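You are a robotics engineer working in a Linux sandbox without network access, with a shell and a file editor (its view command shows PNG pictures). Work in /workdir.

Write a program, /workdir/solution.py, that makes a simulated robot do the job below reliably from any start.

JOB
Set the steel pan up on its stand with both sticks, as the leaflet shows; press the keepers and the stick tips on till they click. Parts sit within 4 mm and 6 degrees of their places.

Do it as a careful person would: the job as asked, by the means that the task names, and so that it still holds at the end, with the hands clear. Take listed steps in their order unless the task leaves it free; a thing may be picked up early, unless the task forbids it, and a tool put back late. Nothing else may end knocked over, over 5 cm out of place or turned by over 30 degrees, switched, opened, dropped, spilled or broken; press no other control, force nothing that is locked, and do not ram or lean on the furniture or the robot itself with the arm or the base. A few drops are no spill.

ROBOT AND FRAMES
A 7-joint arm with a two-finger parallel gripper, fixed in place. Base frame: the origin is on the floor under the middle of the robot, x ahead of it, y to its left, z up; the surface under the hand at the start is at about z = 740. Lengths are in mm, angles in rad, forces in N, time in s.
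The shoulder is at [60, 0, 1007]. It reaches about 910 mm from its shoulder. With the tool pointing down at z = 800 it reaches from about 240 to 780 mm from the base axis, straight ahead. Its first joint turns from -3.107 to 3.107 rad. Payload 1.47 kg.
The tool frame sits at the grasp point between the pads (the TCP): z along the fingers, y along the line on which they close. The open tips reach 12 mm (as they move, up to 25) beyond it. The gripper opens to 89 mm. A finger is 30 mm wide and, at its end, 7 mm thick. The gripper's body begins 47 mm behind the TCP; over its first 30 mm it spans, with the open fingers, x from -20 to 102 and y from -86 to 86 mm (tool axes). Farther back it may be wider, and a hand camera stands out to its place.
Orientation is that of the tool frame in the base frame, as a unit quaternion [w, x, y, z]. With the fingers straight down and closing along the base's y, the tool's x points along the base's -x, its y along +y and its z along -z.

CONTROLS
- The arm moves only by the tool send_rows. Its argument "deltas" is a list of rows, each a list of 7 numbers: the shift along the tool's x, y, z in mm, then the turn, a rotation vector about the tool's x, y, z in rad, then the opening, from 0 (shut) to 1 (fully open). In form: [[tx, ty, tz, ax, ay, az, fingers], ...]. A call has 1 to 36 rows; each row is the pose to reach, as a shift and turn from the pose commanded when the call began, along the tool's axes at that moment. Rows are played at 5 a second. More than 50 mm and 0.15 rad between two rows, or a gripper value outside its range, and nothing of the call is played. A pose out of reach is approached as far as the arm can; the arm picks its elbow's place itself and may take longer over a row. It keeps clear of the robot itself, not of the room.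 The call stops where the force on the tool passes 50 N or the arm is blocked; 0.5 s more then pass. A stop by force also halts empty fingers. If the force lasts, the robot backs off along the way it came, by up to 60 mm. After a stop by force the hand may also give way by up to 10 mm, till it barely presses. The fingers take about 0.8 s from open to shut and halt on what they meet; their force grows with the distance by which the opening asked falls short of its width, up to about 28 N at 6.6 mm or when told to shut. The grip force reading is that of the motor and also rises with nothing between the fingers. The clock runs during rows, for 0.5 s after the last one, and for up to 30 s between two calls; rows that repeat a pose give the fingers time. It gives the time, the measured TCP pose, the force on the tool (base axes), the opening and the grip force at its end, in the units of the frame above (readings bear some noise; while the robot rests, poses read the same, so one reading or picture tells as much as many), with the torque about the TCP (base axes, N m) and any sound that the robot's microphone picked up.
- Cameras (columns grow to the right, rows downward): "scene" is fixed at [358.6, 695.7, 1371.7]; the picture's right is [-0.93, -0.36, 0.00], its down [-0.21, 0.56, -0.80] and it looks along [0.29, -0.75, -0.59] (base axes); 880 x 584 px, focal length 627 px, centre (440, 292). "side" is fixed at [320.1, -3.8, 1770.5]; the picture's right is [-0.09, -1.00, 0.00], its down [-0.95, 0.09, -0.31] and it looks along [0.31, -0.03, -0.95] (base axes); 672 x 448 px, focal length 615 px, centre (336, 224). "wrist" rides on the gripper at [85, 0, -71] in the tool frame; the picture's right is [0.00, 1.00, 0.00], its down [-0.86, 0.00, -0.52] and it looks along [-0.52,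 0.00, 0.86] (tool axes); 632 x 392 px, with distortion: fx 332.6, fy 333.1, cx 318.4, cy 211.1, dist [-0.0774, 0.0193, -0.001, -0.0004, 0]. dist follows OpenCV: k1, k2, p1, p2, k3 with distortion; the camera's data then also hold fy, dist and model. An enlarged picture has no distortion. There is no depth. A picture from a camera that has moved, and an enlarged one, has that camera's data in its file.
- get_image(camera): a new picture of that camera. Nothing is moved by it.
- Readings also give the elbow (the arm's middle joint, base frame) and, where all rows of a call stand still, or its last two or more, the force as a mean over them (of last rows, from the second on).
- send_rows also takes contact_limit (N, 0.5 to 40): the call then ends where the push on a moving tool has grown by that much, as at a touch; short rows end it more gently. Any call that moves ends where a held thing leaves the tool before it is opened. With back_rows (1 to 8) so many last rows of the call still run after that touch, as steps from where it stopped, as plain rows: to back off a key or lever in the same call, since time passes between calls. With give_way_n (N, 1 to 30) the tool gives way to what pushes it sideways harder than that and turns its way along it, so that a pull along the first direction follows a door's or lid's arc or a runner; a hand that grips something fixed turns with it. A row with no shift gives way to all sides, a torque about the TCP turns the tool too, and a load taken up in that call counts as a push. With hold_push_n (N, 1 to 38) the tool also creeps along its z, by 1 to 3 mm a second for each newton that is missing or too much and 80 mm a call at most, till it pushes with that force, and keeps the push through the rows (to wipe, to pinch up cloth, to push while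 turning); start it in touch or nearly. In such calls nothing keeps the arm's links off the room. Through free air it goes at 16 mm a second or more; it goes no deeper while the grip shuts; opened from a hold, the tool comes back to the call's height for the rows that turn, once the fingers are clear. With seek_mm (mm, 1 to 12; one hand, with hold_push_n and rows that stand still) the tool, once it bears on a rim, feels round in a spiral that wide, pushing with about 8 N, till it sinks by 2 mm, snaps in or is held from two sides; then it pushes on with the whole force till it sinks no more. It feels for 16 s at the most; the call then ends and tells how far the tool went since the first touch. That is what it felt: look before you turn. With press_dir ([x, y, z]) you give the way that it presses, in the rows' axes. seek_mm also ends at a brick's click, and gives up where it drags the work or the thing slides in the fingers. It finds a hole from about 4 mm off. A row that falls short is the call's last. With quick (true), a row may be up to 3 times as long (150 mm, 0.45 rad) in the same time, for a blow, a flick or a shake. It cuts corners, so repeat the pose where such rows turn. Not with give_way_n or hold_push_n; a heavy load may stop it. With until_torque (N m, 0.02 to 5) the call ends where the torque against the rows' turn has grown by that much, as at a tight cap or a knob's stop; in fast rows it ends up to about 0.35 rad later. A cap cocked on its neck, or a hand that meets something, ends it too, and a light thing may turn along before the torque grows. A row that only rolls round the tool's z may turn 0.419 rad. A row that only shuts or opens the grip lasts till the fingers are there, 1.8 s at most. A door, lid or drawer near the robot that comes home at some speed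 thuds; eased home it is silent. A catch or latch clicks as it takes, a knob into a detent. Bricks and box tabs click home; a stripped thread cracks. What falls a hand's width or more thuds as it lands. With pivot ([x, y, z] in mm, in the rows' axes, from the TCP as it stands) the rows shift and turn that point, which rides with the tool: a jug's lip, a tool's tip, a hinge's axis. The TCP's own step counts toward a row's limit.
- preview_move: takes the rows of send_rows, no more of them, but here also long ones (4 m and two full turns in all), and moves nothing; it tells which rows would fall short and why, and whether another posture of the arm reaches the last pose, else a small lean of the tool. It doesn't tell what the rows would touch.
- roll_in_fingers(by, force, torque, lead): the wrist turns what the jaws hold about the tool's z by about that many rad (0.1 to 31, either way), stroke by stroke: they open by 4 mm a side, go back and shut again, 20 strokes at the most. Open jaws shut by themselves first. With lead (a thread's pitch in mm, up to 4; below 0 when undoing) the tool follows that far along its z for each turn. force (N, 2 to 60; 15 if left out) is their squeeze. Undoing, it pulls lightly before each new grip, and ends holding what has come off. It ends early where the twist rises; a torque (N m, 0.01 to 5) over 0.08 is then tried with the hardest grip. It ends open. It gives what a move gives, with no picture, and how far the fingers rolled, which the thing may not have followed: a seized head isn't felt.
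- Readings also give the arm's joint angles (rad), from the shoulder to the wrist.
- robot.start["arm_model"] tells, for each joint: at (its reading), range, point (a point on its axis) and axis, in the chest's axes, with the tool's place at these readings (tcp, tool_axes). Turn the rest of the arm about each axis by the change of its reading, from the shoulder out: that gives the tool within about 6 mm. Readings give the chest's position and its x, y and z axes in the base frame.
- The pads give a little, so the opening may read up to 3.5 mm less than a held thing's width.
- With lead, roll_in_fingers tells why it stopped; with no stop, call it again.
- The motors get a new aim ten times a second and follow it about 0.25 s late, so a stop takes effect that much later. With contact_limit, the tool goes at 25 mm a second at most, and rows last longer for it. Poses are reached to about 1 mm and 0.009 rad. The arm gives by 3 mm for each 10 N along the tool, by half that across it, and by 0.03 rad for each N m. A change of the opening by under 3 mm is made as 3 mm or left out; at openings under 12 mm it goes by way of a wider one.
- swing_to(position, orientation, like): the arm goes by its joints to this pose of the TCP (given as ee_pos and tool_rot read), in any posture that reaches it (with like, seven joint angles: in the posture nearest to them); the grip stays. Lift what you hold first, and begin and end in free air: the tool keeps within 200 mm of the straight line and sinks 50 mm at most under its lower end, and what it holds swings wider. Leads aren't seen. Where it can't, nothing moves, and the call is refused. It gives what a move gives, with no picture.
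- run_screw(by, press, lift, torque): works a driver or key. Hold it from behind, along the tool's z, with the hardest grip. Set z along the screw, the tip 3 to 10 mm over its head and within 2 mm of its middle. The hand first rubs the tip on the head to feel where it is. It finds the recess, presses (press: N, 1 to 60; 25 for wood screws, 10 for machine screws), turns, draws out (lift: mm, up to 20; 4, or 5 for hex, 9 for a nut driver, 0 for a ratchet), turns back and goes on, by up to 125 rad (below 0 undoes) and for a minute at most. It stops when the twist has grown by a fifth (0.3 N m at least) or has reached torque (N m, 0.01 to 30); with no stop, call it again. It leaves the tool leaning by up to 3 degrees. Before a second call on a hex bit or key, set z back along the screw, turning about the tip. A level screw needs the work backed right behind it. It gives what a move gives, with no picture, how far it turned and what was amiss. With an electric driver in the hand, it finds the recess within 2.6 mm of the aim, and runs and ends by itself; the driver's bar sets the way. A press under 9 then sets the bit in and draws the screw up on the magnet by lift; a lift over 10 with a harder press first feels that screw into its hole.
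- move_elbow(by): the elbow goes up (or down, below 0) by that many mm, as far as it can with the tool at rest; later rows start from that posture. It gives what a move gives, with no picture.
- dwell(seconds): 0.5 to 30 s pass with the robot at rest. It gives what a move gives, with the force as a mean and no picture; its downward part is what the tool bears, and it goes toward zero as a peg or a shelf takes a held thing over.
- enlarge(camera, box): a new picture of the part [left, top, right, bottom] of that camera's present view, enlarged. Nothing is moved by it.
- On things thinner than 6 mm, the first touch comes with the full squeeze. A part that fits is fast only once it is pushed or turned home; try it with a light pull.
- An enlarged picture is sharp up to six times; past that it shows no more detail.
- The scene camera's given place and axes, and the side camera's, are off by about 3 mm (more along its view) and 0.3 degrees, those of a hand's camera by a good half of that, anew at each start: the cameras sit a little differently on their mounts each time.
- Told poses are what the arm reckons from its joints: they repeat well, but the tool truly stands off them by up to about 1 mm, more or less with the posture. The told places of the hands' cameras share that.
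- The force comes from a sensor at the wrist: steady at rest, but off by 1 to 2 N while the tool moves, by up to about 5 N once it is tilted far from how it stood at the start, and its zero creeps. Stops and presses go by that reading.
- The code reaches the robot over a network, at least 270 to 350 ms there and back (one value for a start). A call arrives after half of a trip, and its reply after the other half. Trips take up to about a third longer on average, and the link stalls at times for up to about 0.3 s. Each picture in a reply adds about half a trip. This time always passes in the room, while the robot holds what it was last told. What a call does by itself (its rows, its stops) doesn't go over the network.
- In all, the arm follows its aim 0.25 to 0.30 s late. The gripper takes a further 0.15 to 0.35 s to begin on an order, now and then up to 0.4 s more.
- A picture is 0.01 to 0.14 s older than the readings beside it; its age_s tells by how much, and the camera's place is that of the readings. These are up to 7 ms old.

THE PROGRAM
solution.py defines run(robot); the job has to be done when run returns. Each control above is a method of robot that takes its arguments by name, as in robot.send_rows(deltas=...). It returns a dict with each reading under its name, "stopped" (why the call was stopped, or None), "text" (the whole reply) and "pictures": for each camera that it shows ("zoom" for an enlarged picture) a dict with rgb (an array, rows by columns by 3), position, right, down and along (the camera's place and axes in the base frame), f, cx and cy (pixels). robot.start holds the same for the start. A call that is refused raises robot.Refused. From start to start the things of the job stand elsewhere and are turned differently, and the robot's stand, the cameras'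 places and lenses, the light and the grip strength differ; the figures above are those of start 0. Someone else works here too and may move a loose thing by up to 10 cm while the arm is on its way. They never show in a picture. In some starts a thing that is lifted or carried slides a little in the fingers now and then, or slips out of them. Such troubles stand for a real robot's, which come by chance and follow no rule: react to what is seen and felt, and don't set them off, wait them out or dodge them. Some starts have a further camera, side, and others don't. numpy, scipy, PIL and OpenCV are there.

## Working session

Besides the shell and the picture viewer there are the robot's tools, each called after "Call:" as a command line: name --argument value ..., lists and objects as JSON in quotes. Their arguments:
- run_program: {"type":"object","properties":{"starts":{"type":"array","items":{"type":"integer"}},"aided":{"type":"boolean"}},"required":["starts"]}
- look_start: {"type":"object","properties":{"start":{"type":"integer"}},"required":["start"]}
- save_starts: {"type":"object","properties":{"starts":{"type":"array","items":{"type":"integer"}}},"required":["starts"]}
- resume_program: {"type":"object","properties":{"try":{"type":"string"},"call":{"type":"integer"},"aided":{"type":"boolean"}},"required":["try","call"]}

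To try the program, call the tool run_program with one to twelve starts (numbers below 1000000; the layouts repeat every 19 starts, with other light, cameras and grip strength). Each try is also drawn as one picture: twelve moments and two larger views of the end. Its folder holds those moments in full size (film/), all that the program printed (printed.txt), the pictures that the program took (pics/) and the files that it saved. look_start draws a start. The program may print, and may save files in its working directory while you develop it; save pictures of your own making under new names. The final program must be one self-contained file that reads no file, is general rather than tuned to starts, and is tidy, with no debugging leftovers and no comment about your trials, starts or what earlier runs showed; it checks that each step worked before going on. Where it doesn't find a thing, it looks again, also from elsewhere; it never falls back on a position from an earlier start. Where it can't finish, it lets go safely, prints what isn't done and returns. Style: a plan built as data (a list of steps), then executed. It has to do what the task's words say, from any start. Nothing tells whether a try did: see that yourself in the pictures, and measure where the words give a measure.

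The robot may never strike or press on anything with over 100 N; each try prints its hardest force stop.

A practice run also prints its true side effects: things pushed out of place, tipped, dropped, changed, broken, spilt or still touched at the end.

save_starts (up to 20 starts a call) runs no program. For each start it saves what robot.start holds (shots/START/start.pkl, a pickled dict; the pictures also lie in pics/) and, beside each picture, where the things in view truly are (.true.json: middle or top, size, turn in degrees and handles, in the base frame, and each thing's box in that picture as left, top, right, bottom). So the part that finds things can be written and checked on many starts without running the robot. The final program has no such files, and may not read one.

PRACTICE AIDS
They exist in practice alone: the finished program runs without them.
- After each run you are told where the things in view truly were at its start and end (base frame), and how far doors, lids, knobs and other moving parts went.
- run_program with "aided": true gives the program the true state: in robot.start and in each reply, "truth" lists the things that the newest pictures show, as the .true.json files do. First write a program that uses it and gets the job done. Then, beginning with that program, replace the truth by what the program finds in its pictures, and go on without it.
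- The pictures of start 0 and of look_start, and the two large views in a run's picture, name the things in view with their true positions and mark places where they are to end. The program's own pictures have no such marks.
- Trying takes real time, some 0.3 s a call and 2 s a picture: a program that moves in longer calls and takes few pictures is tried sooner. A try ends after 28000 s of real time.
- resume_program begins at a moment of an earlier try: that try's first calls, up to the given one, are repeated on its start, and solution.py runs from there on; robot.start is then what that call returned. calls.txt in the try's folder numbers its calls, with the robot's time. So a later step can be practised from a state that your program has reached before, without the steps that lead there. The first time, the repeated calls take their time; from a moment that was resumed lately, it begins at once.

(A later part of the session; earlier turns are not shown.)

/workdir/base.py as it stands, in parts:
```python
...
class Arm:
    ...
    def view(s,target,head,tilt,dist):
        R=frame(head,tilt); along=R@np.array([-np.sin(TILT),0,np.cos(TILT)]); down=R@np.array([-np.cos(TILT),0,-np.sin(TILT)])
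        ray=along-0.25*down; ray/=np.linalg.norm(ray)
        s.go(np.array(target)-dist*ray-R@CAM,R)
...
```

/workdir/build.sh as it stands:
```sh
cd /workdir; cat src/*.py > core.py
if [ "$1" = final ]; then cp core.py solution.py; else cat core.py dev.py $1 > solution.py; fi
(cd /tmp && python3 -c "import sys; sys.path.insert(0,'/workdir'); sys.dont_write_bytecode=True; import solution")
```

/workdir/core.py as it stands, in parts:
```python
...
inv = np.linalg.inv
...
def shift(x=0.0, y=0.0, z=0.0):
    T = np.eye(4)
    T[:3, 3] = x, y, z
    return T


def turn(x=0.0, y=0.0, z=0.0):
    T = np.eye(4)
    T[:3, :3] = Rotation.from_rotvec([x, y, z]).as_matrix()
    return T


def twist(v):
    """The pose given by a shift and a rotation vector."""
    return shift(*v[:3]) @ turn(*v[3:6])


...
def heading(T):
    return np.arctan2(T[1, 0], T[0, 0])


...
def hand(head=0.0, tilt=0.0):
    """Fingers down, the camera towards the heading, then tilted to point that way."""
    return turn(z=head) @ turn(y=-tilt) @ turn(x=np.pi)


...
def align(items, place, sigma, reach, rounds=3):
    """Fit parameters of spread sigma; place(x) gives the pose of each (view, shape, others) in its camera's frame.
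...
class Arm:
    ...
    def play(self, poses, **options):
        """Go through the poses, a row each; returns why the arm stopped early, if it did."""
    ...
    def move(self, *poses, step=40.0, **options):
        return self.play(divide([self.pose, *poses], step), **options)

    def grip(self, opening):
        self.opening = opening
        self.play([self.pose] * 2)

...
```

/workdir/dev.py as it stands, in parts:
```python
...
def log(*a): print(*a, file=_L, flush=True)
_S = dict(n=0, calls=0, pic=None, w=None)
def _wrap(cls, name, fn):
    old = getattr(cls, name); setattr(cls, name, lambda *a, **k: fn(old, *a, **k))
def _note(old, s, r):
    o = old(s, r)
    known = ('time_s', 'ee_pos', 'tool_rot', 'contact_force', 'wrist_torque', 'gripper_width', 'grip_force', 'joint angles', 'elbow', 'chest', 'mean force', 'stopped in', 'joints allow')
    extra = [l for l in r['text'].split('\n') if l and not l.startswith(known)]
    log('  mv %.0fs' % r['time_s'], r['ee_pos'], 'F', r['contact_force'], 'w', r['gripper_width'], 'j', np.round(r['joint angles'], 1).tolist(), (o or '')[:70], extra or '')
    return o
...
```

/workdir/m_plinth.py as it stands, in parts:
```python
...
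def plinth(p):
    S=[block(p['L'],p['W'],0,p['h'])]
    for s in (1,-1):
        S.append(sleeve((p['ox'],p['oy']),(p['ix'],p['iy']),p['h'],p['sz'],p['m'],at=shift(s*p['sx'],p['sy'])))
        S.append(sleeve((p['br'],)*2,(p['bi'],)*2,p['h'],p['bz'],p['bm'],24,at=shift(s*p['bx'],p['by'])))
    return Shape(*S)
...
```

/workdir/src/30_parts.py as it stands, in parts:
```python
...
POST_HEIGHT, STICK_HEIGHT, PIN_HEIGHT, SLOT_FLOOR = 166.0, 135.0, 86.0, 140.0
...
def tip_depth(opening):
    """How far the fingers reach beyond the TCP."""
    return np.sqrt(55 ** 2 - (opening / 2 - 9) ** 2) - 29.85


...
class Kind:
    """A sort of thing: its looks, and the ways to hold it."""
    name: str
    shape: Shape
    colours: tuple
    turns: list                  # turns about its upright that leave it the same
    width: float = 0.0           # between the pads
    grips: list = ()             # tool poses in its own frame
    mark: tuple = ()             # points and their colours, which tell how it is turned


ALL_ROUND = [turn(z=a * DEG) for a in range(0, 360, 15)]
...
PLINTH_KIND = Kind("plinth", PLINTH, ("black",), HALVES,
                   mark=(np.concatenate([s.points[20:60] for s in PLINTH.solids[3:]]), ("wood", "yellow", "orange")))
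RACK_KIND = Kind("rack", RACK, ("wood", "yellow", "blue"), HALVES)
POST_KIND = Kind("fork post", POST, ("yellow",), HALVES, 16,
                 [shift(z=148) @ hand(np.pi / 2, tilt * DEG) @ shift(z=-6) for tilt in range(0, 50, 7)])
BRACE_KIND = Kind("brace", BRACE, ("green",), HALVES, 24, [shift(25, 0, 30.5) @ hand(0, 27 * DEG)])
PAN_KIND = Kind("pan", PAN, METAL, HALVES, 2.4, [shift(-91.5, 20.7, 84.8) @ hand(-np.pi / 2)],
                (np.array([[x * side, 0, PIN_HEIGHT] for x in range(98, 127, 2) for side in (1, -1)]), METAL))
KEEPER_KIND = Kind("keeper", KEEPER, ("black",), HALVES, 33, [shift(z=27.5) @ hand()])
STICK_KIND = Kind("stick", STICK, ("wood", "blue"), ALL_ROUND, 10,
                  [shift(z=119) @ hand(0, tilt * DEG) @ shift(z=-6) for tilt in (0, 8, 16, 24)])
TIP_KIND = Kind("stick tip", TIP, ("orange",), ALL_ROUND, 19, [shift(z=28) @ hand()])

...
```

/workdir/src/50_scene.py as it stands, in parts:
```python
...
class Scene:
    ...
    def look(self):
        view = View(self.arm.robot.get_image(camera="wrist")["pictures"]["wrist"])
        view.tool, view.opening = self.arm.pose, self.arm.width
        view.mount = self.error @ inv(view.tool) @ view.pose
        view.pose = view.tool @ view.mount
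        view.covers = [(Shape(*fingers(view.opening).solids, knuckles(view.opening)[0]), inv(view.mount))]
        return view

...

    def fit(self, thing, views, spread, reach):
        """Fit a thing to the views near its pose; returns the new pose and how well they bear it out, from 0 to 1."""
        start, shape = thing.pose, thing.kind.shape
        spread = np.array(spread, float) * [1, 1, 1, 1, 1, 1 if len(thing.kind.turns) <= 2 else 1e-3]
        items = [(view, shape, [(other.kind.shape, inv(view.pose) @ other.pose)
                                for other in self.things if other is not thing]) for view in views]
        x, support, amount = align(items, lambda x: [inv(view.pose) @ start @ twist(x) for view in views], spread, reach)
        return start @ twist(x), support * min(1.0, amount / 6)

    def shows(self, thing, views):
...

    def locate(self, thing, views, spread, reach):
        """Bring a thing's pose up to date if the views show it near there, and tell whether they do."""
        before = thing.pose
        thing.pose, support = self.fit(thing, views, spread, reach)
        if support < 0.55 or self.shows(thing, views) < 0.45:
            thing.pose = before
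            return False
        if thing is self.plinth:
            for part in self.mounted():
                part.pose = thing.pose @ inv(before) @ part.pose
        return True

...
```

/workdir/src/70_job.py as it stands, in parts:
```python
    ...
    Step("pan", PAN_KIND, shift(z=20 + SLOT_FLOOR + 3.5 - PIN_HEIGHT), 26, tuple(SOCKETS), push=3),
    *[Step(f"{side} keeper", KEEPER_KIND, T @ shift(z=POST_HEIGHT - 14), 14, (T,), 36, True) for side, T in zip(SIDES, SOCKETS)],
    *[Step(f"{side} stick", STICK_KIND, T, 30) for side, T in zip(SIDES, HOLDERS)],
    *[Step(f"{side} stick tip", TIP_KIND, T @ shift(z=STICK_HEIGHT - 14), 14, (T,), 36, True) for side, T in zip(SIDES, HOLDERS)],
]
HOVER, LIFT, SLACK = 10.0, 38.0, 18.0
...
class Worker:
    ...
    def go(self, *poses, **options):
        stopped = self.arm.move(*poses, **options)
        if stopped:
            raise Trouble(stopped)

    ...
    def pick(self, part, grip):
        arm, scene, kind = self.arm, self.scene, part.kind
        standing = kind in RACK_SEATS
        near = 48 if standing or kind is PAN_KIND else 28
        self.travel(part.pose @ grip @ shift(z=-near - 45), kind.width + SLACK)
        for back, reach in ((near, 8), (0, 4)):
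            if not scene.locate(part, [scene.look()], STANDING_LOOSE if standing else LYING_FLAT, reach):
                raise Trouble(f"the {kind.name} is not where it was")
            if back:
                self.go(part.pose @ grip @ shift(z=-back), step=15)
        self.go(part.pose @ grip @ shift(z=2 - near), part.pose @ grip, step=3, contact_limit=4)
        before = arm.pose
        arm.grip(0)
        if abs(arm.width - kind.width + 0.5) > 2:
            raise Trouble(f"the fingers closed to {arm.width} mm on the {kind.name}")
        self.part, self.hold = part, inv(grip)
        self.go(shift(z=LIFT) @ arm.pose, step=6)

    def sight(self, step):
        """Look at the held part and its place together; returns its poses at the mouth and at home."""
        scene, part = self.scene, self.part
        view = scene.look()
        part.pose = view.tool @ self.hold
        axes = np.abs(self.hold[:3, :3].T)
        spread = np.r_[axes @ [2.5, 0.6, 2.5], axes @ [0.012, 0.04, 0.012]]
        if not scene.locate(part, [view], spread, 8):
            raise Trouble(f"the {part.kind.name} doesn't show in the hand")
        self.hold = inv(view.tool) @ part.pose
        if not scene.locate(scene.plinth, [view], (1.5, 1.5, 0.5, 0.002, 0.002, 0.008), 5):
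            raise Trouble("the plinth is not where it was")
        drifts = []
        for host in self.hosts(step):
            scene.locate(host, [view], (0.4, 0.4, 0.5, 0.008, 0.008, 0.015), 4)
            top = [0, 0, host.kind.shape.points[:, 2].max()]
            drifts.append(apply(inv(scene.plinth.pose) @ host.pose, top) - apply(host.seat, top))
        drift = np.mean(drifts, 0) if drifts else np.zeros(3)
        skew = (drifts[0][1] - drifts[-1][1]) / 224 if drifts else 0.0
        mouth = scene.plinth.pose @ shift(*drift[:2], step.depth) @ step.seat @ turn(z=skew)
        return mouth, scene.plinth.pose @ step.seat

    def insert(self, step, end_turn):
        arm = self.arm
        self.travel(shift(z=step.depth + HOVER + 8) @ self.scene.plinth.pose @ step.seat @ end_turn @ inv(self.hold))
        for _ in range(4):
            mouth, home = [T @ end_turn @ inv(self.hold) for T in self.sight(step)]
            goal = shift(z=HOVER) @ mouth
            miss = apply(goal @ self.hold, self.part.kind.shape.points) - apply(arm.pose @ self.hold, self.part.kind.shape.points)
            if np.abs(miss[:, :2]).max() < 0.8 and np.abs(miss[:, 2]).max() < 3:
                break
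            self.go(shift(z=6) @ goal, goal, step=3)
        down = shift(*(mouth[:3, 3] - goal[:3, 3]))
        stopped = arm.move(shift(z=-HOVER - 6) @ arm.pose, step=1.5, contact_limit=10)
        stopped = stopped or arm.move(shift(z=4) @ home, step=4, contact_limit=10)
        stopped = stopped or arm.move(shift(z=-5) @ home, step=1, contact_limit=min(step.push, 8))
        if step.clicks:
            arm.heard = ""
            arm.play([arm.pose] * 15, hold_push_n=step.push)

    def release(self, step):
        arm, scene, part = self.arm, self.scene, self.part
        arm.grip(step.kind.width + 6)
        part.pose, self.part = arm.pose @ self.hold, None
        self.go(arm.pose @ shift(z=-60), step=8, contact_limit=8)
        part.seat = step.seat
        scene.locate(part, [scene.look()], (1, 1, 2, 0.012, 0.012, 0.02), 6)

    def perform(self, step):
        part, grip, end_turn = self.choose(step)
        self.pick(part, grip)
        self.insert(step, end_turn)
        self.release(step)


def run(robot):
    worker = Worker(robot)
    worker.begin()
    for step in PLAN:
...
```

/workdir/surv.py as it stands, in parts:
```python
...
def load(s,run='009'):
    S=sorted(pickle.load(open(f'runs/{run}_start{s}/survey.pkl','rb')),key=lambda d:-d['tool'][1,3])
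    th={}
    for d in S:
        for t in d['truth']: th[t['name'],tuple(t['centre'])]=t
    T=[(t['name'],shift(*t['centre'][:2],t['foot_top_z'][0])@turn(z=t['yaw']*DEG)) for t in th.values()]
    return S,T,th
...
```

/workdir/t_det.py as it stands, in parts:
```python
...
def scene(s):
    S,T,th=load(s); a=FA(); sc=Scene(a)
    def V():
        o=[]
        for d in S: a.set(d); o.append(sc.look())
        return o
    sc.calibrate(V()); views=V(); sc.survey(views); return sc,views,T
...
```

View /workdir/v/leaf.png

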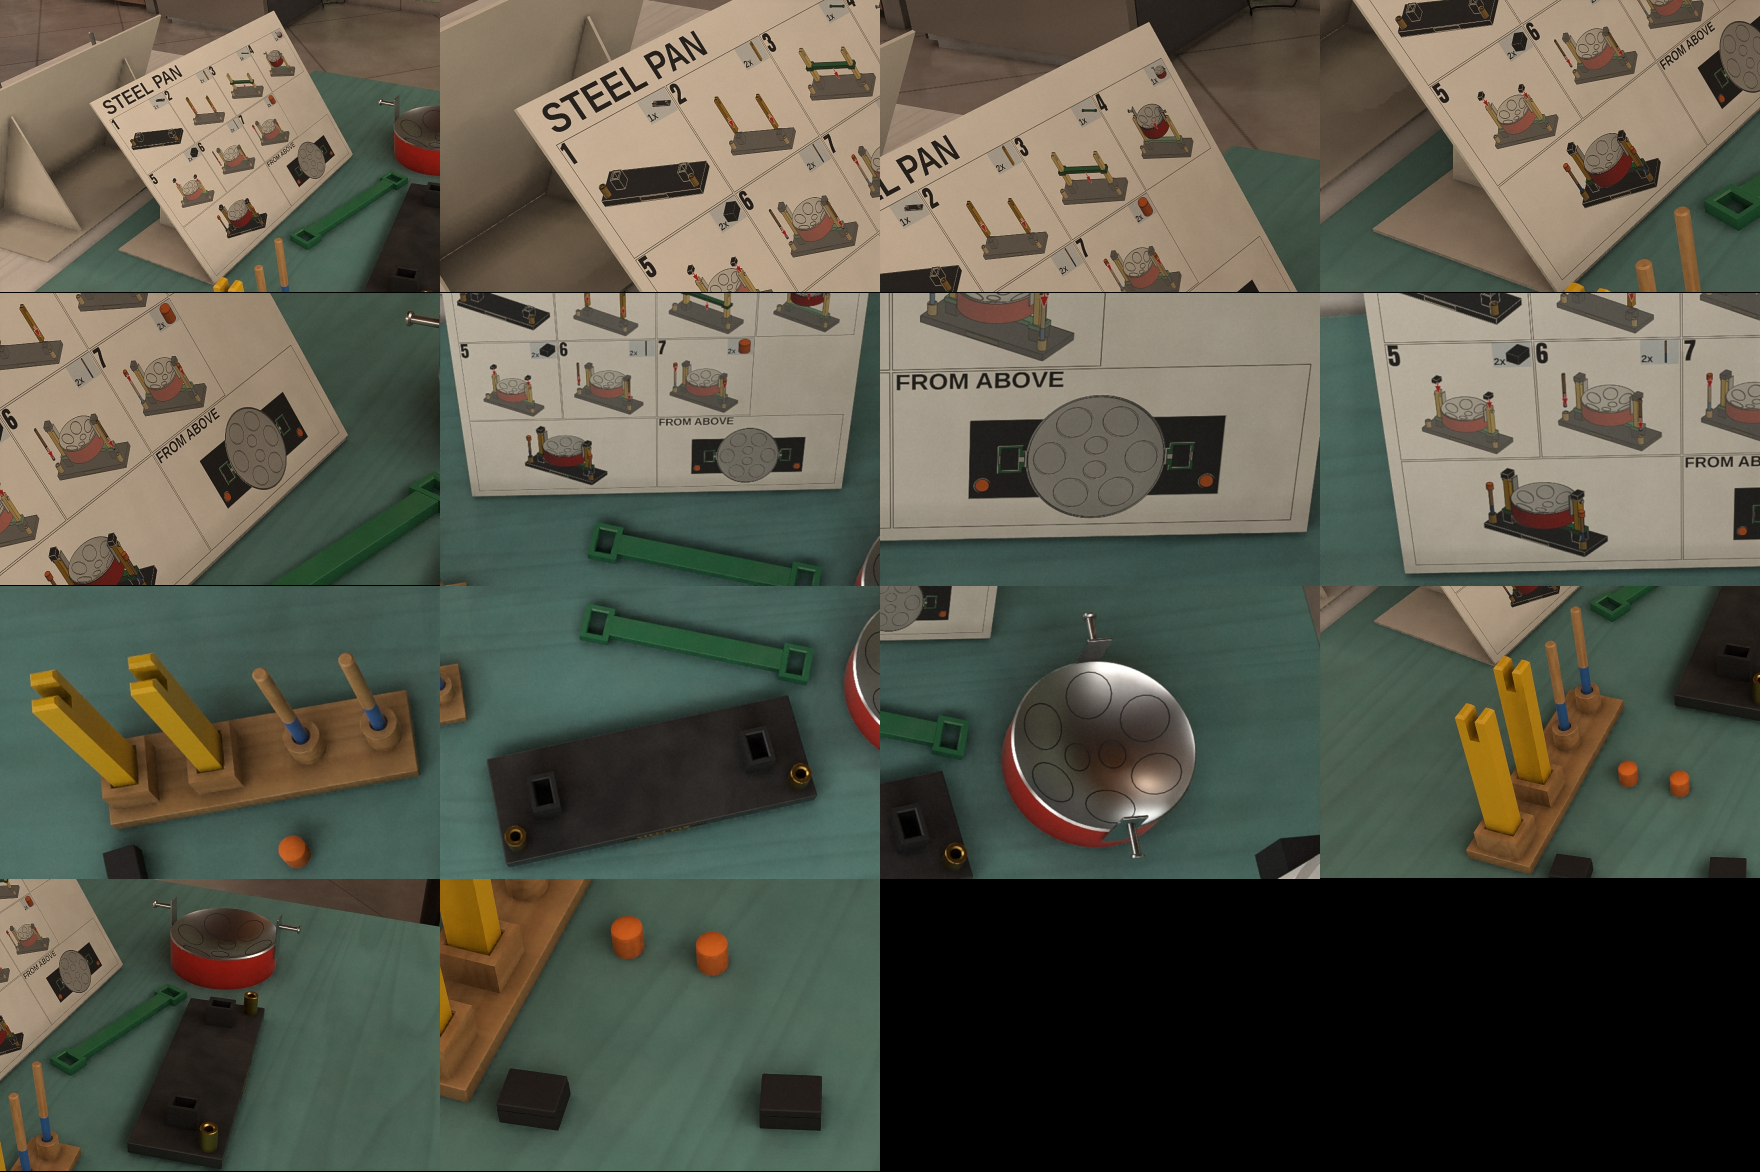

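```bash
cd /workdir && python3 - <<'EOF'
import re
p='src/30_parts.py'; s=open(p).read()
s=s.replace('''    mark: tuple = ()             # points and their colours, which tell how it is turned
''','''    mark: tuple = ()             # points and their colours, which tell how it is turned
    soft: bool = False
''')
s=s.replace('''ALL_ROUND, 19, [shift(z=28) @ hand()])''','''ALL_ROUND, 19, [shift(z=28) @ hand()], soft=True)''')
open(p,'w').write(s)

p='src/50_scene.py'; s=open(p).read()
s=s.replace('''    def fit(self, thing, views, spread, reach):
        """Fit a thing to the views near its pose; returns the new pose and how well they bear it out, from 0 to 1."""
        start, shape = thing.pose, thing.kind.shape
        spread = np.array(spread, float) * [1, 1, 1, 1, 1, 1 if len(thing.kind.turns) <= 2 else 1e-3]
        items = [(view, shape, [(other.kind.shape, inv(view.pose) @ other.pose)
                                for other in self.things if other is not thing]) for view in views]
        x, support, amount = align(items, lambda x: [inv(view.pose) @ start @ twist(x) for view in views], spread, reach)
        return start @ twist(x), support * min(1.0, amount / 6)
''','''    def fit(self, thing, views, spread, reach, frame=None):
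        """Fit a thing to the views; returns its new pose and how well they bear it out, from 0 to 1.

        spread is how far it may have shifted and turned, in the given frame or else in its own."""
        frame = thing.pose if frame is None else frame
        local = inv(frame) @ thing.pose
        items = [(view, thing.kind.shape, [(other.kind.shape, inv(view.pose) @ other.pose)
                                           for other in self.things if other is not thing]) for view in views]
        x, support, amount = align(items, lambda x: [inv(view.pose) @ frame @ twist(x) @ local for view in views],
                                   spread, reach)
        pose = frame @ twist(x) @ local
        if len(thing.kind.turns) > 2:
            pose = pose @ turn(z=-heading(inv(thing.pose) @ pose))
        return pose, support * min(1.0, amount / 6)
''')
s=s.replace('''    def locate(self, thing, views, spread, reach):''','''    def locate(self, thing, views, spread, reach, frame=None):''')
s=s.replace('''self.fit(thing, views, spread, reach)
        if support''','''self.fit(thing, views, spread, reach, frame)
        if support''')
open(p,'w').write(s)

p='src/70_job.py'; s=open(p).read()
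s=s.replace("T @ shift(z=POST_HEIGHT - 14), 14, (T,), 36, True)","T @ shift(z=POST_HEIGHT - 11.5), 11.5, (T,), 8, True)")
s=s.replace("T @ shift(z=STICK_HEIGHT - 14), 14, (T,), 36, True)","T @ shift(z=STICK_HEIGHT - 14), 14, (T,), 4, True)")
s=s.replace('''        before = arm.pose
        arm.grip(0)
        if abs(arm.width - kind.width + 0.5) > 2:''','''        arm.grip(kind.width - 3 if kind.soft else 0)
        if abs(arm.width - kind.width + 0.5) > 2 and not kind.soft:''')
s=s.replace('''        axes = np.abs(self.hold[:3, :3].T)
        spread = np.r_[axes @ [2.5, 0.6, 2.5], axes @ [0.012, 0.04, 0.012]]
        if not scene.locate(part, [view], spread, 8):''','''        pads = view.tool @ shift(z=15)
        if not any(scene.locate(part, [view], np.array([2, 0.6, 2, 0.012, 0.04, 0.012]) * k, 8 * k, pads) for k in (1, 3)):''')
s=s.replace('''        down = shift(*(mouth[:3, 3] - goal[:3, 3]))
        stopped = arm.move(shift(z=-HOVER - 6) @ arm.pose, step=1.5, contact_limit=10)
        stopped = stopped or arm.move(shift(z=4) @ home, step=4, contact_limit=10)
        stopped = stopped or arm.move(shift(z=-5) @ home, step=1, contact_limit=min(step.push, 8))
        if step.clicks:
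            arm.heard = ""
            arm.play([arm.pose] * 15, hold_push_n=step.push)
''','''        arm.heard = ""
        self.lower(step, home)

    def lower(self, step, home):
        arm = self.arm
        stopped = arm.move(shift(z=-HOVER - 6) @ arm.pose, step=1.5, contact_limit=step.push + 2)
        stopped = stopped or arm.move(shift(z=4) @ home, step=4, contact_limit=step.push + 2)
        stopped = stopped or arm.move(shift(z=-5) @ home, step=1, contact_limit=step.push)

    def press(self, step, part):
        arm = self.arm
        top = part.pose @ shift(z=part.kind.shape.points[:, 2].max() + tip_depth(0))
        touch = shift(*top[:3, 3]) @ hand(heading(arm.pose))
        arm.grip(0)
        self.go(shift(z=8) @ touch, step=10, contact_limit=6)
        for force in (20, 40):
            if "snap" in arm.heard:
                break
            arm.move(shift(z=-6 - 0.35 * force) @ touch, step=2, contact_limit=force)
        self.go(shift(z=35) @ touch, step=8)
''')
s=s.replace('''        part.pose, self.part = arm.pose @ self.hold, None
        self.go(arm.pose @ shift(z=-60), step=8, contact_limit=8)
        part.seat = step.seat
        scene.locate(part, [scene.look()], (1, 1, 2, 0.012, 0.012, 0.02), 6)
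''','''        part.pose, self.part = scene.plinth.pose @ step.seat, None
        self.go(arm.pose @ shift(z=-60), step=8, contact_limit=8)
        part.seat = step.seat
        scene.locate(part, [scene.look()], (1, 1, 2, 0.012, 0.012, 0.02), 6)
        if step.clicks:
            self.press(step, part)
            scene.locate(part, [scene.look()], (1, 1, 2, 0.012, 0.012, 0.02), 6)
''')
s=s.replace('''        arm.grip(step.kind.width + 6)''','''        arm.grip(step.kind.width + 7)''')
open(p,'w').write(s)

p='dev.py'; s=open(p).read()
s=s.replace("""r['ee_pos'], 'F', r['contact_force'], 'w', r['gripper_width'], 'j', np.round(r['joint angles'], 1).tolist(), (o or '')[:70], extra or '')""",
"""r['ee_pos'], 'F', r['contact_force'], 'M', r['wrist_torque'], 'w', r['gripper_width'], r['grip_force'], (o or '').replace('the force on the tool changed by as much as was asked', 'touch')[:90], extra or '')
    _S['t'] = r['time_s']""")
s=s.replace("'stopped in', 'joints allow')","'stopped in', 'joints allow')")
s+='''
_KINDS = {k.name: k for k in (PLINTH_KIND, RACK_KIND, POST_KIND, BRACE_KIND, PAN_KIND, KEEPER_KIND, STICK_KIND, TIP_KIND)}
class _P(pickle.Pickler):
    def persistent_id(s, o):
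        if isinstance(o, Kind): return o.name
        if o is _S['w'].arm.robot: return 'robot'
def _dump(w, tag):
    _S['w'] = w; n = _S['calls']
    with open('state%03d.pkl' % n, 'wb') as f: _P(f).dump(dict(w.__dict__, arm=None, scene=None, _scene=dict(w.scene.__dict__, arm=None), _opening=w.arm.opening))
    log('STATE', n, tag)
def _load(robot, data):
    import io
    class U(pickle.Unpickler):
        def persistent_load(s, k): return robot if k == 'robot' else _KINDS[k]
        def find_class(s, m, n): return globals()[n] if n in ('Thing', 'Grip') else super().find_class(m, n)
    d = U(io.BytesIO(data)).load(); w = Worker(robot)
    w.scene.__dict__.update(d.pop('_scene'), arm=w.arm); w.arm.opening = d.pop('_opening'); w.__dict__.update(d, arm=w.arm, scene=w.scene)
    return w
class _Count:
    def __init__(s, r): s.r = r
    def __getattr__(s, n):
        a = getattr(s.r, n)
        if n in ('start', 'Refused') or not callable(a): return a
        def f(*x, **k): _S['calls'] += 1; return a(*x, **k)
        return f
_wrap(Arm, '__init__', lambda old, s, r: old(s, _Count(r)))
def _dumper(name):
    def f(old, s, *a, **k):
        try: _dump(s, name)
        except Exception as e: log('no dump', e)
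        return old(s, *a, **k)
    return f
for _n in ('perform', 'insert', 'lower', 'recover'):
    if hasattr(Worker, _n): _wrap(Worker, _n, _dumper(_n))
'''
s=s.replace('''class _P(pickle.Pickler):
    def persistent_id(s, o):
        if isinstance(o, Kind): return o.name
''','''class _P(pickle.Pickler):
    def persistent_id(s, o):
        if isinstance(o, Kind): return o.name
        if o is Thing: return 'Thing'
''').replace("return robot if k == 'robot' else _KINDS[k]","return robot if k == 'robot' else _KINDS.get(k) or globals()[k]")
open(p,'w').write(s)
EOF
grep -n "joints allow" dev.py | cut -c1-250; bash build.sh
```

```text
13:    known = ('time_s', 'ee_pos', 'tool_rot', 'contact_force', 'wrist_torque', 'gripper_width', 'grip_force', 'joint angles', 'elbow', 'chest', 'mean force', 'stopped in', 'joints allow')
```

Call:
run_program --starts '[0]'

```text
start 0: the program ran to its end; ended at 467 s after 218 calls; force stops 0; side effects: none; picture: runs/011_start0/film.png
truly, at the start (base frame, mm): steel pan plinth middle [608.0, -43.0, 766.0], turned -83.0 degrees; yellow fork post middle [710.0, 351.0, 835.0], turned -85.0 degrees; pan stick middle [721.0, 226.0, 819.0], turned -85.0 degrees; yellow fork post middle [715.0, 291.0, 835.0], turned -85.0 degrees; pan stick middle [726.0, 171.0, 819.0], turned -85.0 degrees; green brace middle [760.0, -108.0, 746.0], turned -108.0 degrees; steel pan middle [685.0, -354.0, 791.0], turned 0.0 degrees; black keeper middle [510.0, 307.0, 748.0], turned -71.0 degrees; orange stick tip middle [645.0, 238.0, 750.0], turned -106.0 degrees; black keeper middle [641.0, 357.0, 748.0], turned -77.0 degrees; orange stick tip middle [591.0, 231.0, 750.0], turned -78.0 degrees
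truly, at the end (base frame, mm): steel pan plinth middle [608.0, -43.0, 766.0], turned -83.0 degrees; yellow fork post middle [594.0, 69.0, 843.0], turned -83.0 degrees; pan stick middle [552.0, 99.0, 827.0], turned -129.0 degrees; yellow fork post middle [623.0, -154.0, 843.0], turned -83.0 degrees; pan stick middle [589.0, -194.0, 827.0], turned -69.0 degrees; green brace middle [608.0, -43.0, 798.0], turned 97.0 degrees; steel pan middle [609.0, -42.0, 869.0], turned 97.0 degrees; black keeper middle [623.0, -154.0, 923.0], turned 97.0 degrees; orange stick tip middle [552.0, 99.0, 889.0], turned -144.0 degrees; black keeper middle [594.0, 69.0, 923.0], turned -83.0 degrees; orange stick tip middle [589.0, -194.0, 889.0], turned -73.0 degrees; post holder middle [718.0, 261.0, 758.0], turned -85.0 degrees; leaflet middle [948.0, -72.0, 873.0], turned -94.0 degrees
```

```bash
cd /workdir && grep -v -E "route|cpu" runs/011_start0/log.txt | cut -c1-200 | awk '/chose/{n++} n==4 || n==5 || n>=9' 
```

```text
  chose at [ 596. -332.  825.] roll -59 tilt 0 over 0.0
  mv 148s [596.5, -334.1, 916.9] F [0.3, 0.5, 0.4] M [-0.09, 0.04, -0.01] w 19.8 0.0  
  see [23] pan OK [-2.2 -0.8 -0.8] [0. 0. 0.] sup 0.96 col 0.97 at [ 685.1 -354.3  739.2]
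  mv 150s [593.6, -332.7, 871.6] F [-0.2, 0.1, 0.4] M [-0.02, -0.04, -0.01] w 19.8 0.0  
  see [24] pan OK [ 0.1  0.2 -0.4] [-0.  -0.   0.1] sup 0.94 col 0.96 at [ 685.1 -354.   738.9]
  mv 155s [593.7, -332.1, 823.5] F [-0.1, 0.6, 0.1] M [-0.09, -0.02, -0.01] w 19.8 0.0  
  mv 157s [593.7, -332.2, 823.9] F [-0.1, 0.6, 0.4] M [-0.07, -0.03, 0.0] w 2.9 25.0  
  mv 159s [593.2, -332.2, 861.8] F [-0.1, -0.1, -4.8] M [0.11, 0.4, -0.01] w 3.2 25.3  
STATE 72 insert
  mv 165s [599.7, -136.9, 944.7] F [0.0, 0.1, -4.1] M [-0.43, 0.03, -0.01] w 3.2 25.2  
  see [25] pan OK [-0.9 -0.1 -1.2] [-0.2  0.7  0. ] sup 0.99 col 0.97 at [609.8 -44.4 858.9]
  see [25] plinth OK [-0.9  1.  -0.1] [-0.   0.   0.2] sup 0.95 col 0.76 at [609.  -41.9 738.9]
  see [25] fork post OK [-0.1 -0.   0.1] [ 0.2 -0.2 -0.1] sup 0.91 col 0.77 at [ 623.5 -152.9  758.9]
  see [25] fork post NO [-0.  0.  0.] [0. 0. 0.] sup 0.00 col -1.00 at [594.1  69.2 759.3]
  mv 167s [599.1, -135.3, 937.2] F [-0.1, 0.4, -4.6] M [-0.5, 0.01, -0.01] w 3.2 25.1  
  see [26] pan OK [-0.4 -0.6  0. ] [0.1 0.2 0.1] sup 0.98 col 0.98 at [606.7 -41.7 852.6]
  see [26] plinth OK [-0.2  0.  -0.1] [-0.  0. -0.] sup 0.93 col 0.78 at [609.  -41.8 738.8]
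  see [26] fork post OK [-0.  0.  0.] [ 0.1  0.  -0. ] sup 0.95 col 0.80 at [ 623.5 -152.7  758.8]
  see [26] fork post NO [0. 0. 0.] [ 0.  0. -0.] sup 0.00 col -1.00 at [594.2  69.4 759.2]
  mv 170s [599.3, -135.4, 936.5] F [-0.1, 0.4, -4.9] M [-0.51, 0.01, 0.0] w 3.2 25.2  
  see [27] pan OK [0.3 0.1 0. ] [-0.  -0.1  0.1] sup 0.96 col 0.97 at [608.4 -41.9 851.7]
  see [27] plinth OK [ 0.1  0.2 -0.1] [-0.   0.  -0.1] sup 0.96 col 0.74 at [609.2 -41.9 738.6]
  see [27] fork post OK [-0.1  0.  -0.1] [ 0.1 -0.   0.1] sup 0.95 col 0.79 at [ 623.6 -152.8  758.6]
  see [27] fork post NO [-0.  0.  0.] [ 0. -0. -0.] sup 0.00 col -1.00 at [594.6  69.3 759.1]
STATE 78 lower
  mv 174s [599.6, -135.0, 920.6] F [-0.2, 0.1, -4.6] M [-0.46, 0.01, 0.0] w 3.2 25.3  
  mv 176s [600.6, -136.4, 910.7] F [-0.7, 0.3, -2.3] M [-0.52, -0.05, -0.01] w 3.2 25.5 stopped in row 5: touch; the commanded pose now lies on the row's line, as far along as th 
  mv 178s [599.3, -135.7, 911.4] F [-0.3, 0.4, 2.6] M [-0.09, -0.06, -0.01] w 9.9 0.1  
  mv 182s [599.5, -136.1, 970.4] F [-0.4, 0.0, -0.2] M [-0.01, -0.06, -0.01] w 9.9 0.0  
  see [28] pan OK [-0.7  0.2  1. ] [-0.1 -0.1 -0. ] sup 0.96 col 0.98 at [609.2 -41.3 817.2]
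STATE 83 perform
  chose at [512. 307. 767.] roll 76 tilt 0 over 0.0
  mv 188s [510.5, 305.2, 841.5] F [-0.3, 0.1, -0.1] M [-0.03, -0.05, -0.01] w 51.2 0.1  
  see [29] keeper OK [ 2.8  1.7 -0.2] [-0.   0.  -1.3] sup 1.00 col 0.97 at [509.5 309.1 739.7]
  mv 190s [509.2, 309.7, 794.0] F [-0.3, 0.1, 0.2] M [-0.04, -0.05, -0.01] w 51.2 0.0  
  see [30] keeper OK [-0.3 -0.  -0.5] [-0.   0.  -0.3] sup 1.00 col 0.98 at [509.6 308.9 739.2]
  mv 194s [510.2, 308.7, 768.0] F [0.1, 0.3, 0.0] M [-0.04, 0.01, 0.0] w 51.2 0.0  
  mv 195s [509.8, 308.5, 767.1] F [-0.3, 0.3, 0.1] M [-0.06, -0.05, -0.01] w 32.6 27.6  
  mv 198s [509.7, 309.7, 804.7] F [-0.2, 0.3, -0.3] M [-0.05, -0.04, 0.0] w 32.6 28.0  
STATE 90 insert
  mv 206s [624.2, -153.9, 969.3] F [-0.3, -0.2, 0.1] M [0.01, -0.05, 0.0] w 32.6 27.9  
  see [31] keeper OK [-0.7  0.3 -0.7] [-0.  -2.7  0. ] sup 1.00 col 0.91 at [ 624.3 -153.   941.1]
  see [31] plinth OK [ 0.7 -0.9 -0. ] [ 0.  -0.  -0.1] sup 0.85 col 0.71 at [608.5 -42.8 738.6]
  see [31] fork post OK [0.1 0.1 0.1] [-0.2  0.3  0.3] sup 0.94 col 0.98 at [ 622.7 -153.8  758.6]
  mv 209s [622.8, -156.1, 963.0] F [0.1, 0.3, 0.2] M [-0.06, 0.0, -0.01] w 32.6 27.9  
  see [32] keeper OK [ 0.3 -0.1 -0.5] [-0.1 -0.4 -0. ] sup 1.00 col 0.89 at [ 623.  -154.3  934.4]
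  see [32] plinth OK [ 0.1  0.  -0. ] [-0. -0. -0.] sup 0.96 col 0.71 at [608.5 -42.8 738.6]
  see [32] fork post OK [0.  0.  0.1] [-0.  -0.   0.2] sup 0.91 col 0.95 at [ 622.7 -153.9  758.7]
STATE 94 lower
  mv 212s [623.0, -156.0, 946.3] F [-0.2, 0.2, 0.0] M [-0.04, -0.03, -0.01] w 32.6 27.6  
  mv 214s [622.1, -156.5, 945.6] F [0.1, 0.1, 0.0] M [-0.01, -0.02, 0.0] w 32.6 27.8  
  mv 217s [623.3, -156.9, 943.2] F [-0.4, 0.4, 1.4] M [-0.03, -0.04, 0.0] w 32.6 28.5 stopped in row 10: touch; the commanded pose now lies on the row's line, as far along as t 
  mv 218s [622.1, -156.1, 942.3] F [-0.2, 0.4, 0.3] M [-0.08, -0.05, 0.0] w 40.0 0.1  
  mv 222s [622.9, -158.9, 1003.0] F [-0.4, 0.2, -0.4] M [-0.04, -0.07, -0.01] w 40.0 0.0  
  see [33] keeper OK [-0.5 -0.   1.1] [-0.  -0.2 -0.1] sup 0.96 col 0.95 at [ 622.3 -153.7  914.1]
  mv 224s [622.9, -158.6, 1002.6] F [-0.4, 0.2, -0.3] M [-0.04, -0.07, -0.02] w 0.0 21.7  
  mv 227s [621.9, -153.9, 964.0] F [-0.2, -0.1, 0.3] M [0.0, -0.04, 0.0] w 0.0 21.9  
  mv 230s [624.5, -154.5, 957.0] F [-2.4, 0.3, 19.4] M [0.04, 0.04, 0.01] w 0.0 22.0  
  mv 233s [626.5, -154.5, 956.1] F [-5.6, 1.6, 45.0] M [0.23, 0.16, 0.0] w 0.0 22.1  ['heard: snap']
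  mv 235s [617.4, -152.9, 957.0] F [0.2, -0.3, 3.4] M [-0.1, -0.15, -0.01] w 0.0 21.2  
  see [34] keeper NO [-0.7  0.3  1.4] [-0.  -0.1  0.2] sup 0.40 col -1.00 at [ 622.3 -153.7  914.1]
STATE 106 perform
  chose at [593. 231. 768.] roll 7 tilt 0 over 0.0
  mv 372s [593.0, 231.7, 840.7] F [0.0, 0.0, 0.1] M [-0.01, -0.01, -0.01] w 36.8 0.1  
  see [53] stick tip OK [-0.7  1.   0. ] [-0. -0. -0.] sup 1.00 col 0.95 at [592.  231.8 740. ]
  mv 374s [592.3, 232.0, 797.0] F [0.0, 0.3, 0.3] M [-0.05, -0.02, 0.0] w 36.8 0.0  
  see [54] stick tip OK [ 0.2 -0.1 -0. ] [ 0. -0.  0.] sup 1.00 col 0.96 at [592.2 231.8 740. ]
  mv 377s [592.2, 231.8, 767.7] F [-0.3, 0.2, 0.6] M [-0.03, -0.06, 0.0] w 36.8 0.1  
  mv 379s [592.2, 231.8, 768.0] F [-0.4, 0.5, 0.7] M [-0.05, -0.07, 0.0] w 17.6 4.0  
  mv 382s [591.5, 231.3, 805.8] F [-0.3, 0.3, 0.0] M [-0.06, -0.05, 0.0] w 17.6 3.1  
STATE 175 insert
  mv 388s [586.4, -192.9, 940.2] F [-0.2, 0.3, 0.7] M [-0.06, -0.04, 0.0] w 17.6 3.1  
  see [55] stick tip OK [-1.4 -0.1 -1.5] [ 0.   0.2 -0. ] sup 1.00 col 0.97 at [ 585.4 -193.8  910.7]
  see [55] plinth OK [-1.1  1.4  0. ] [-0.  -0.   0.2] sup 1.00 col 0.85 at [609.4 -41.  738.4]
  see [55] stick OK [-0.1  0.2 -0.2] [-0.5 -0.3 -0. ] sup 1.00 col 0.89 at [ 589.9 -192.9  759.2]
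  mv 390s [590.8, -193.0, 932.5] F [-0.3, 0.3, 0.4] M [-0.06, -0.06, 0.0] w 17.6 3.3  
  see [56] stick tip OK [-0.6  0.2 -0. ] [ 0.1  0.7 -0. ] sup 1.00 col 0.97 at [ 589.3 -194.2  902.9]
  see [56] plinth OK [ 0.4 -0.1  0. ] [0.  0.  0.1] sup 0.95 col 0.79 at [609.4 -41.4 738.4]
  see [56] stick OK [-0.1 -0.  -0. ] [ 0.  -0.1  0. ] sup 0.79 col 0.89 at [ 590.  -193.2  759.2]
  mv 393s [591.0, -192.3, 932.7] F [-0.4, 0.3, 0.4] M [-0.06, -0.07, 0.0] w 17.6 4.7  
  see [57] stick tip OK [-0.2  0.1 -0.2] [ 0. -0.  0.] sup 1.00 col 0.97 at [ 589.7 -193.1  902.9]
  see [57] plinth OK [-0.  -0.2 -0. ] [0. 0. 0.] sup 1.00 col 0.82 at [609.2 -41.4 738.4]
  see [57] stick OK [-0. -0. -0.] [ 0.1  0.  -0. ] sup 1.00 col 0.87 at [ 589.9 -193.2  759.2]
STATE 181 lower
  mv 397s [591.5, -192.3, 919.0] F [-0.5, 0.4, 2.9] M [-0.07, -0.08, 0.0] w 18.9 6.3  
  mv 398s [592.5, -192.7, 916.9] F [0.0, 0.0, 8.5] M [-0.01, -0.04, 0.0] w 18.9 6.1  
  mv 400s [590.8, -192.5, 911.4] F [-0.5, 0.5, 1.8] M [-0.05, -0.06, 0.0] w 18.9 7.1 stopped in row 5: touch; the commanded pose now lies on the row's line, as far along as th 
  mv 402s [590.9, -192.6, 911.4] F [-0.4, 0.4, 0.7] M [-0.07, -0.07, 0.0] w 25.6 0.1  
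  mv 405s [589.6, -193.0, 971.7] F [-0.2, 0.5, 0.3] M [-0.09, -0.05, 0.0] w 25.6 0.0  
  see [58] stick tip OK [ 0.6 -1.   3.5] [ 0.3  0.1 -0. ] sup 1.00 col 0.96 at [ 589.1 -193.9  882.7]
  mv 408s [589.9, -192.6, 971.2] F [-0.1, 0.5, 0.1] M [-0.08, -0.03, 0.0] w 0.0 22.7  
  mv 410s [588.6, -194.4, 935.5] F [-0.3, -0.1, 0.3] M [-0.01, -0.05, 0.0] w 0.0 22.8  
  mv 413s [592.4, -195.5, 928.7] F [-0.1, -0.1, 17.5] M [-0.02, -0.08, 0.0] w 0.0 21.5  
  mv 416s [592.7, -195.9, 922.7] F [-0.2, -0.1, 35.2] M [0.01, 0.01, 0.01] w 0.0 22.1  ['heard: snap']
  mv 418s [582.9, -190.5, 935.5] F [-0.6, 0.3, -0.2] M [-0.06, -0.1, 0.0] w 0.0 22.8  
  see [59] stick tip OK [ 0.1  1.6 -4.3] [-0.1  0.   0. ] sup 1.00 col 0.96 at [ 590.7 -193.7  878.5]
STATE 193 perform
  chose at [646. 239. 768.] roll -7 tilt 0 over 0.0
  mv 424s [648.0, 238.3, 839.3] F [-0.5, 0.2, 0.0] M [-0.05, -0.1, 0.0] w 36.8 0.1  
  see [60] stick tip OK [-0.7  0.6  0. ] [-0. -0. -0.] sup 1.00 col 0.95 at [645.5 239.3 740.1]
  mv 426s [645.1, 238.7, 797.0] F [-0.5, 0.2, 0.6] M [-0.05, -0.09, -0.01] w 36.8 0.0  
  see [61] stick tip OK [-0.1 -0.5 -0. ] [ 0.  0. -0.] sup 1.00 col 0.96 at [645.5 238.8 740. ]
  mv 430s [645.5, 239.2, 767.6] F [-0.7, 0.2, 0.4] M [-0.05, -0.11, 0.0] w 36.8 0.0  
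  mv 431s [645.6, 239.2, 767.9] F [-0.6, 0.1, 0.5] M [-0.04, -0.11, 0.0] w 17.6 3.0  
  mv 434s [645.7, 239.3, 805.9] F [-0.7, 0.3, 0.2] M [-0.06, -0.12, -0.01] w 17.6 2.8  
STATE 200 insert
  mv 437s [553.0, 100.3, 940.4] F [-0.1, 0.7, -0.5] M [-0.12, -0.04, 0.0] w 17.6 3.2  
  see [62] stick tip OK [-1.   0.1 -1.2] [ 0.1 -0.5  0. ] sup 1.00 col 0.98 at [552.1 100.8 911.2]
  see [62] plinth OK [ 0.9 -0.5  0. ] [ 0.   0.  -0.2] sup 0.96 col 0.89 at [608.8 -42.4 738.4]
  see [62] stick OK [ 0.   0.  -0.1] [-0.2  0.   0. ] sup 0.94 col 0.69 at [552.5  99.5 758.8]
  mv 439s [554.0, 99.8, 932.6] F [-0.4, 0.4, 0.5] M [-0.08, -0.08, 0.01] w 17.6 3.0  
  see [63] stick tip OK [-0.5 -0.2 -0.2] [-0.2 -0.9 -0. ] sup 1.00 col 0.97 at [552.5 100.3 903.2]
  see [63] plinth OK [-0.  -0.3  0.1] [ 0.   0.  -0.1] sup 0.93 col 0.90 at [608.4 -42.4 738.4]
  see [63] stick OK [ 0. -0. -0.] [-0. -0. -0.] sup 0.90 col 0.82 at [552.3  99.6 758.8]
  mv 442s [554.3, 98.7, 933.0] F [-0.4, 0.5, 0.0] M [-0.08, -0.08, 0.01] w 18.2 9.1  
  see [64] stick tip OK [-0.3 -0.1  0.3] [-0.  -0.9 -0. ] sup 1.00 col 0.95 at [551.9  99.6 903.9]
  see [64] plinth OK [-0.1 -0.1  0. ] [ 0.  0. -0.] sup 0.95 col 0.86 at [608.3 -42.3 738.5]
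  see [64] stick OK [ 0. -0.  0.] [ 0.1 -0.   0. ] sup 0.88 col 0.74 at [552.2  99.7 758.9]
STATE 206 lower
  mv 446s [554.2, 98.7, 918.6] F [-0.4, 0.3, 3.6] M [-0.05, -0.07, 0.0] w 18.2 8.3  
  mv 447s [556.7, 99.2, 916.5] F [-0.4, -0.1, 8.9] M [-0.02, -0.04, 0.0] w 18.2 9.0  
  mv 449s [555.7, 98.6, 912.5] F [-0.4, 0.2, 1.5] M [-0.05, -0.04, 0.0] w 18.2 8.5 stopped in row 6: touch; the commanded pose now lies on the row's line, as far along as th 
  mv 450s [555.0, 98.3, 912.6] F [-0.3, 0.4, 0.4] M [-0.09, -0.06, 0.0] w 25.9 0.1  
  mv 454s [557.4, 97.9, 972.9] F [0.3, 0.6, 0.7] M [-0.11, 0.03, 0.0] w 25.9 0.0  
  see [65] stick tip OK [ 0.  -1.3  3.3] [ 0.1 -0.   0. ] sup 1.00 col 0.89 at [550.9  99.6 882.8]
  mv 456s [557.4, 97.9, 972.5] F [0.2, 0.3, 0.5] M [-0.07, 0.0, -0.01] w 0.0 22.5  
  mv 458s [550.2, 99.7, 935.6] F [-0.1, 0.2, 0.1] M [-0.05, -0.04, 0.0] w 0.0 22.1  
  mv 462s [555.8, 100.4, 928.4] F [-0.5, 0.6, 17.5] M [-0.06, -0.16, 0.01] w 0.0 22.6  
  mv 465s [555.6, 100.3, 922.9] F [-0.4, -0.1, 37.1] M [-0.09, -0.15, 0.0] w 0.0 21.6  ['heard: snap']
  mv 467s [541.7, 98.7, 935.8] F [-0.4, 0.2, 0.0] M [-0.04, -0.09, 0.0] w 0.0 22.2  
  see [66] stick tip NO [-0.3  0.1 -0. ] [ 0.  0. -0.] sup 0.46 col -1.00 at [550.9  99.6 882.8]
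```

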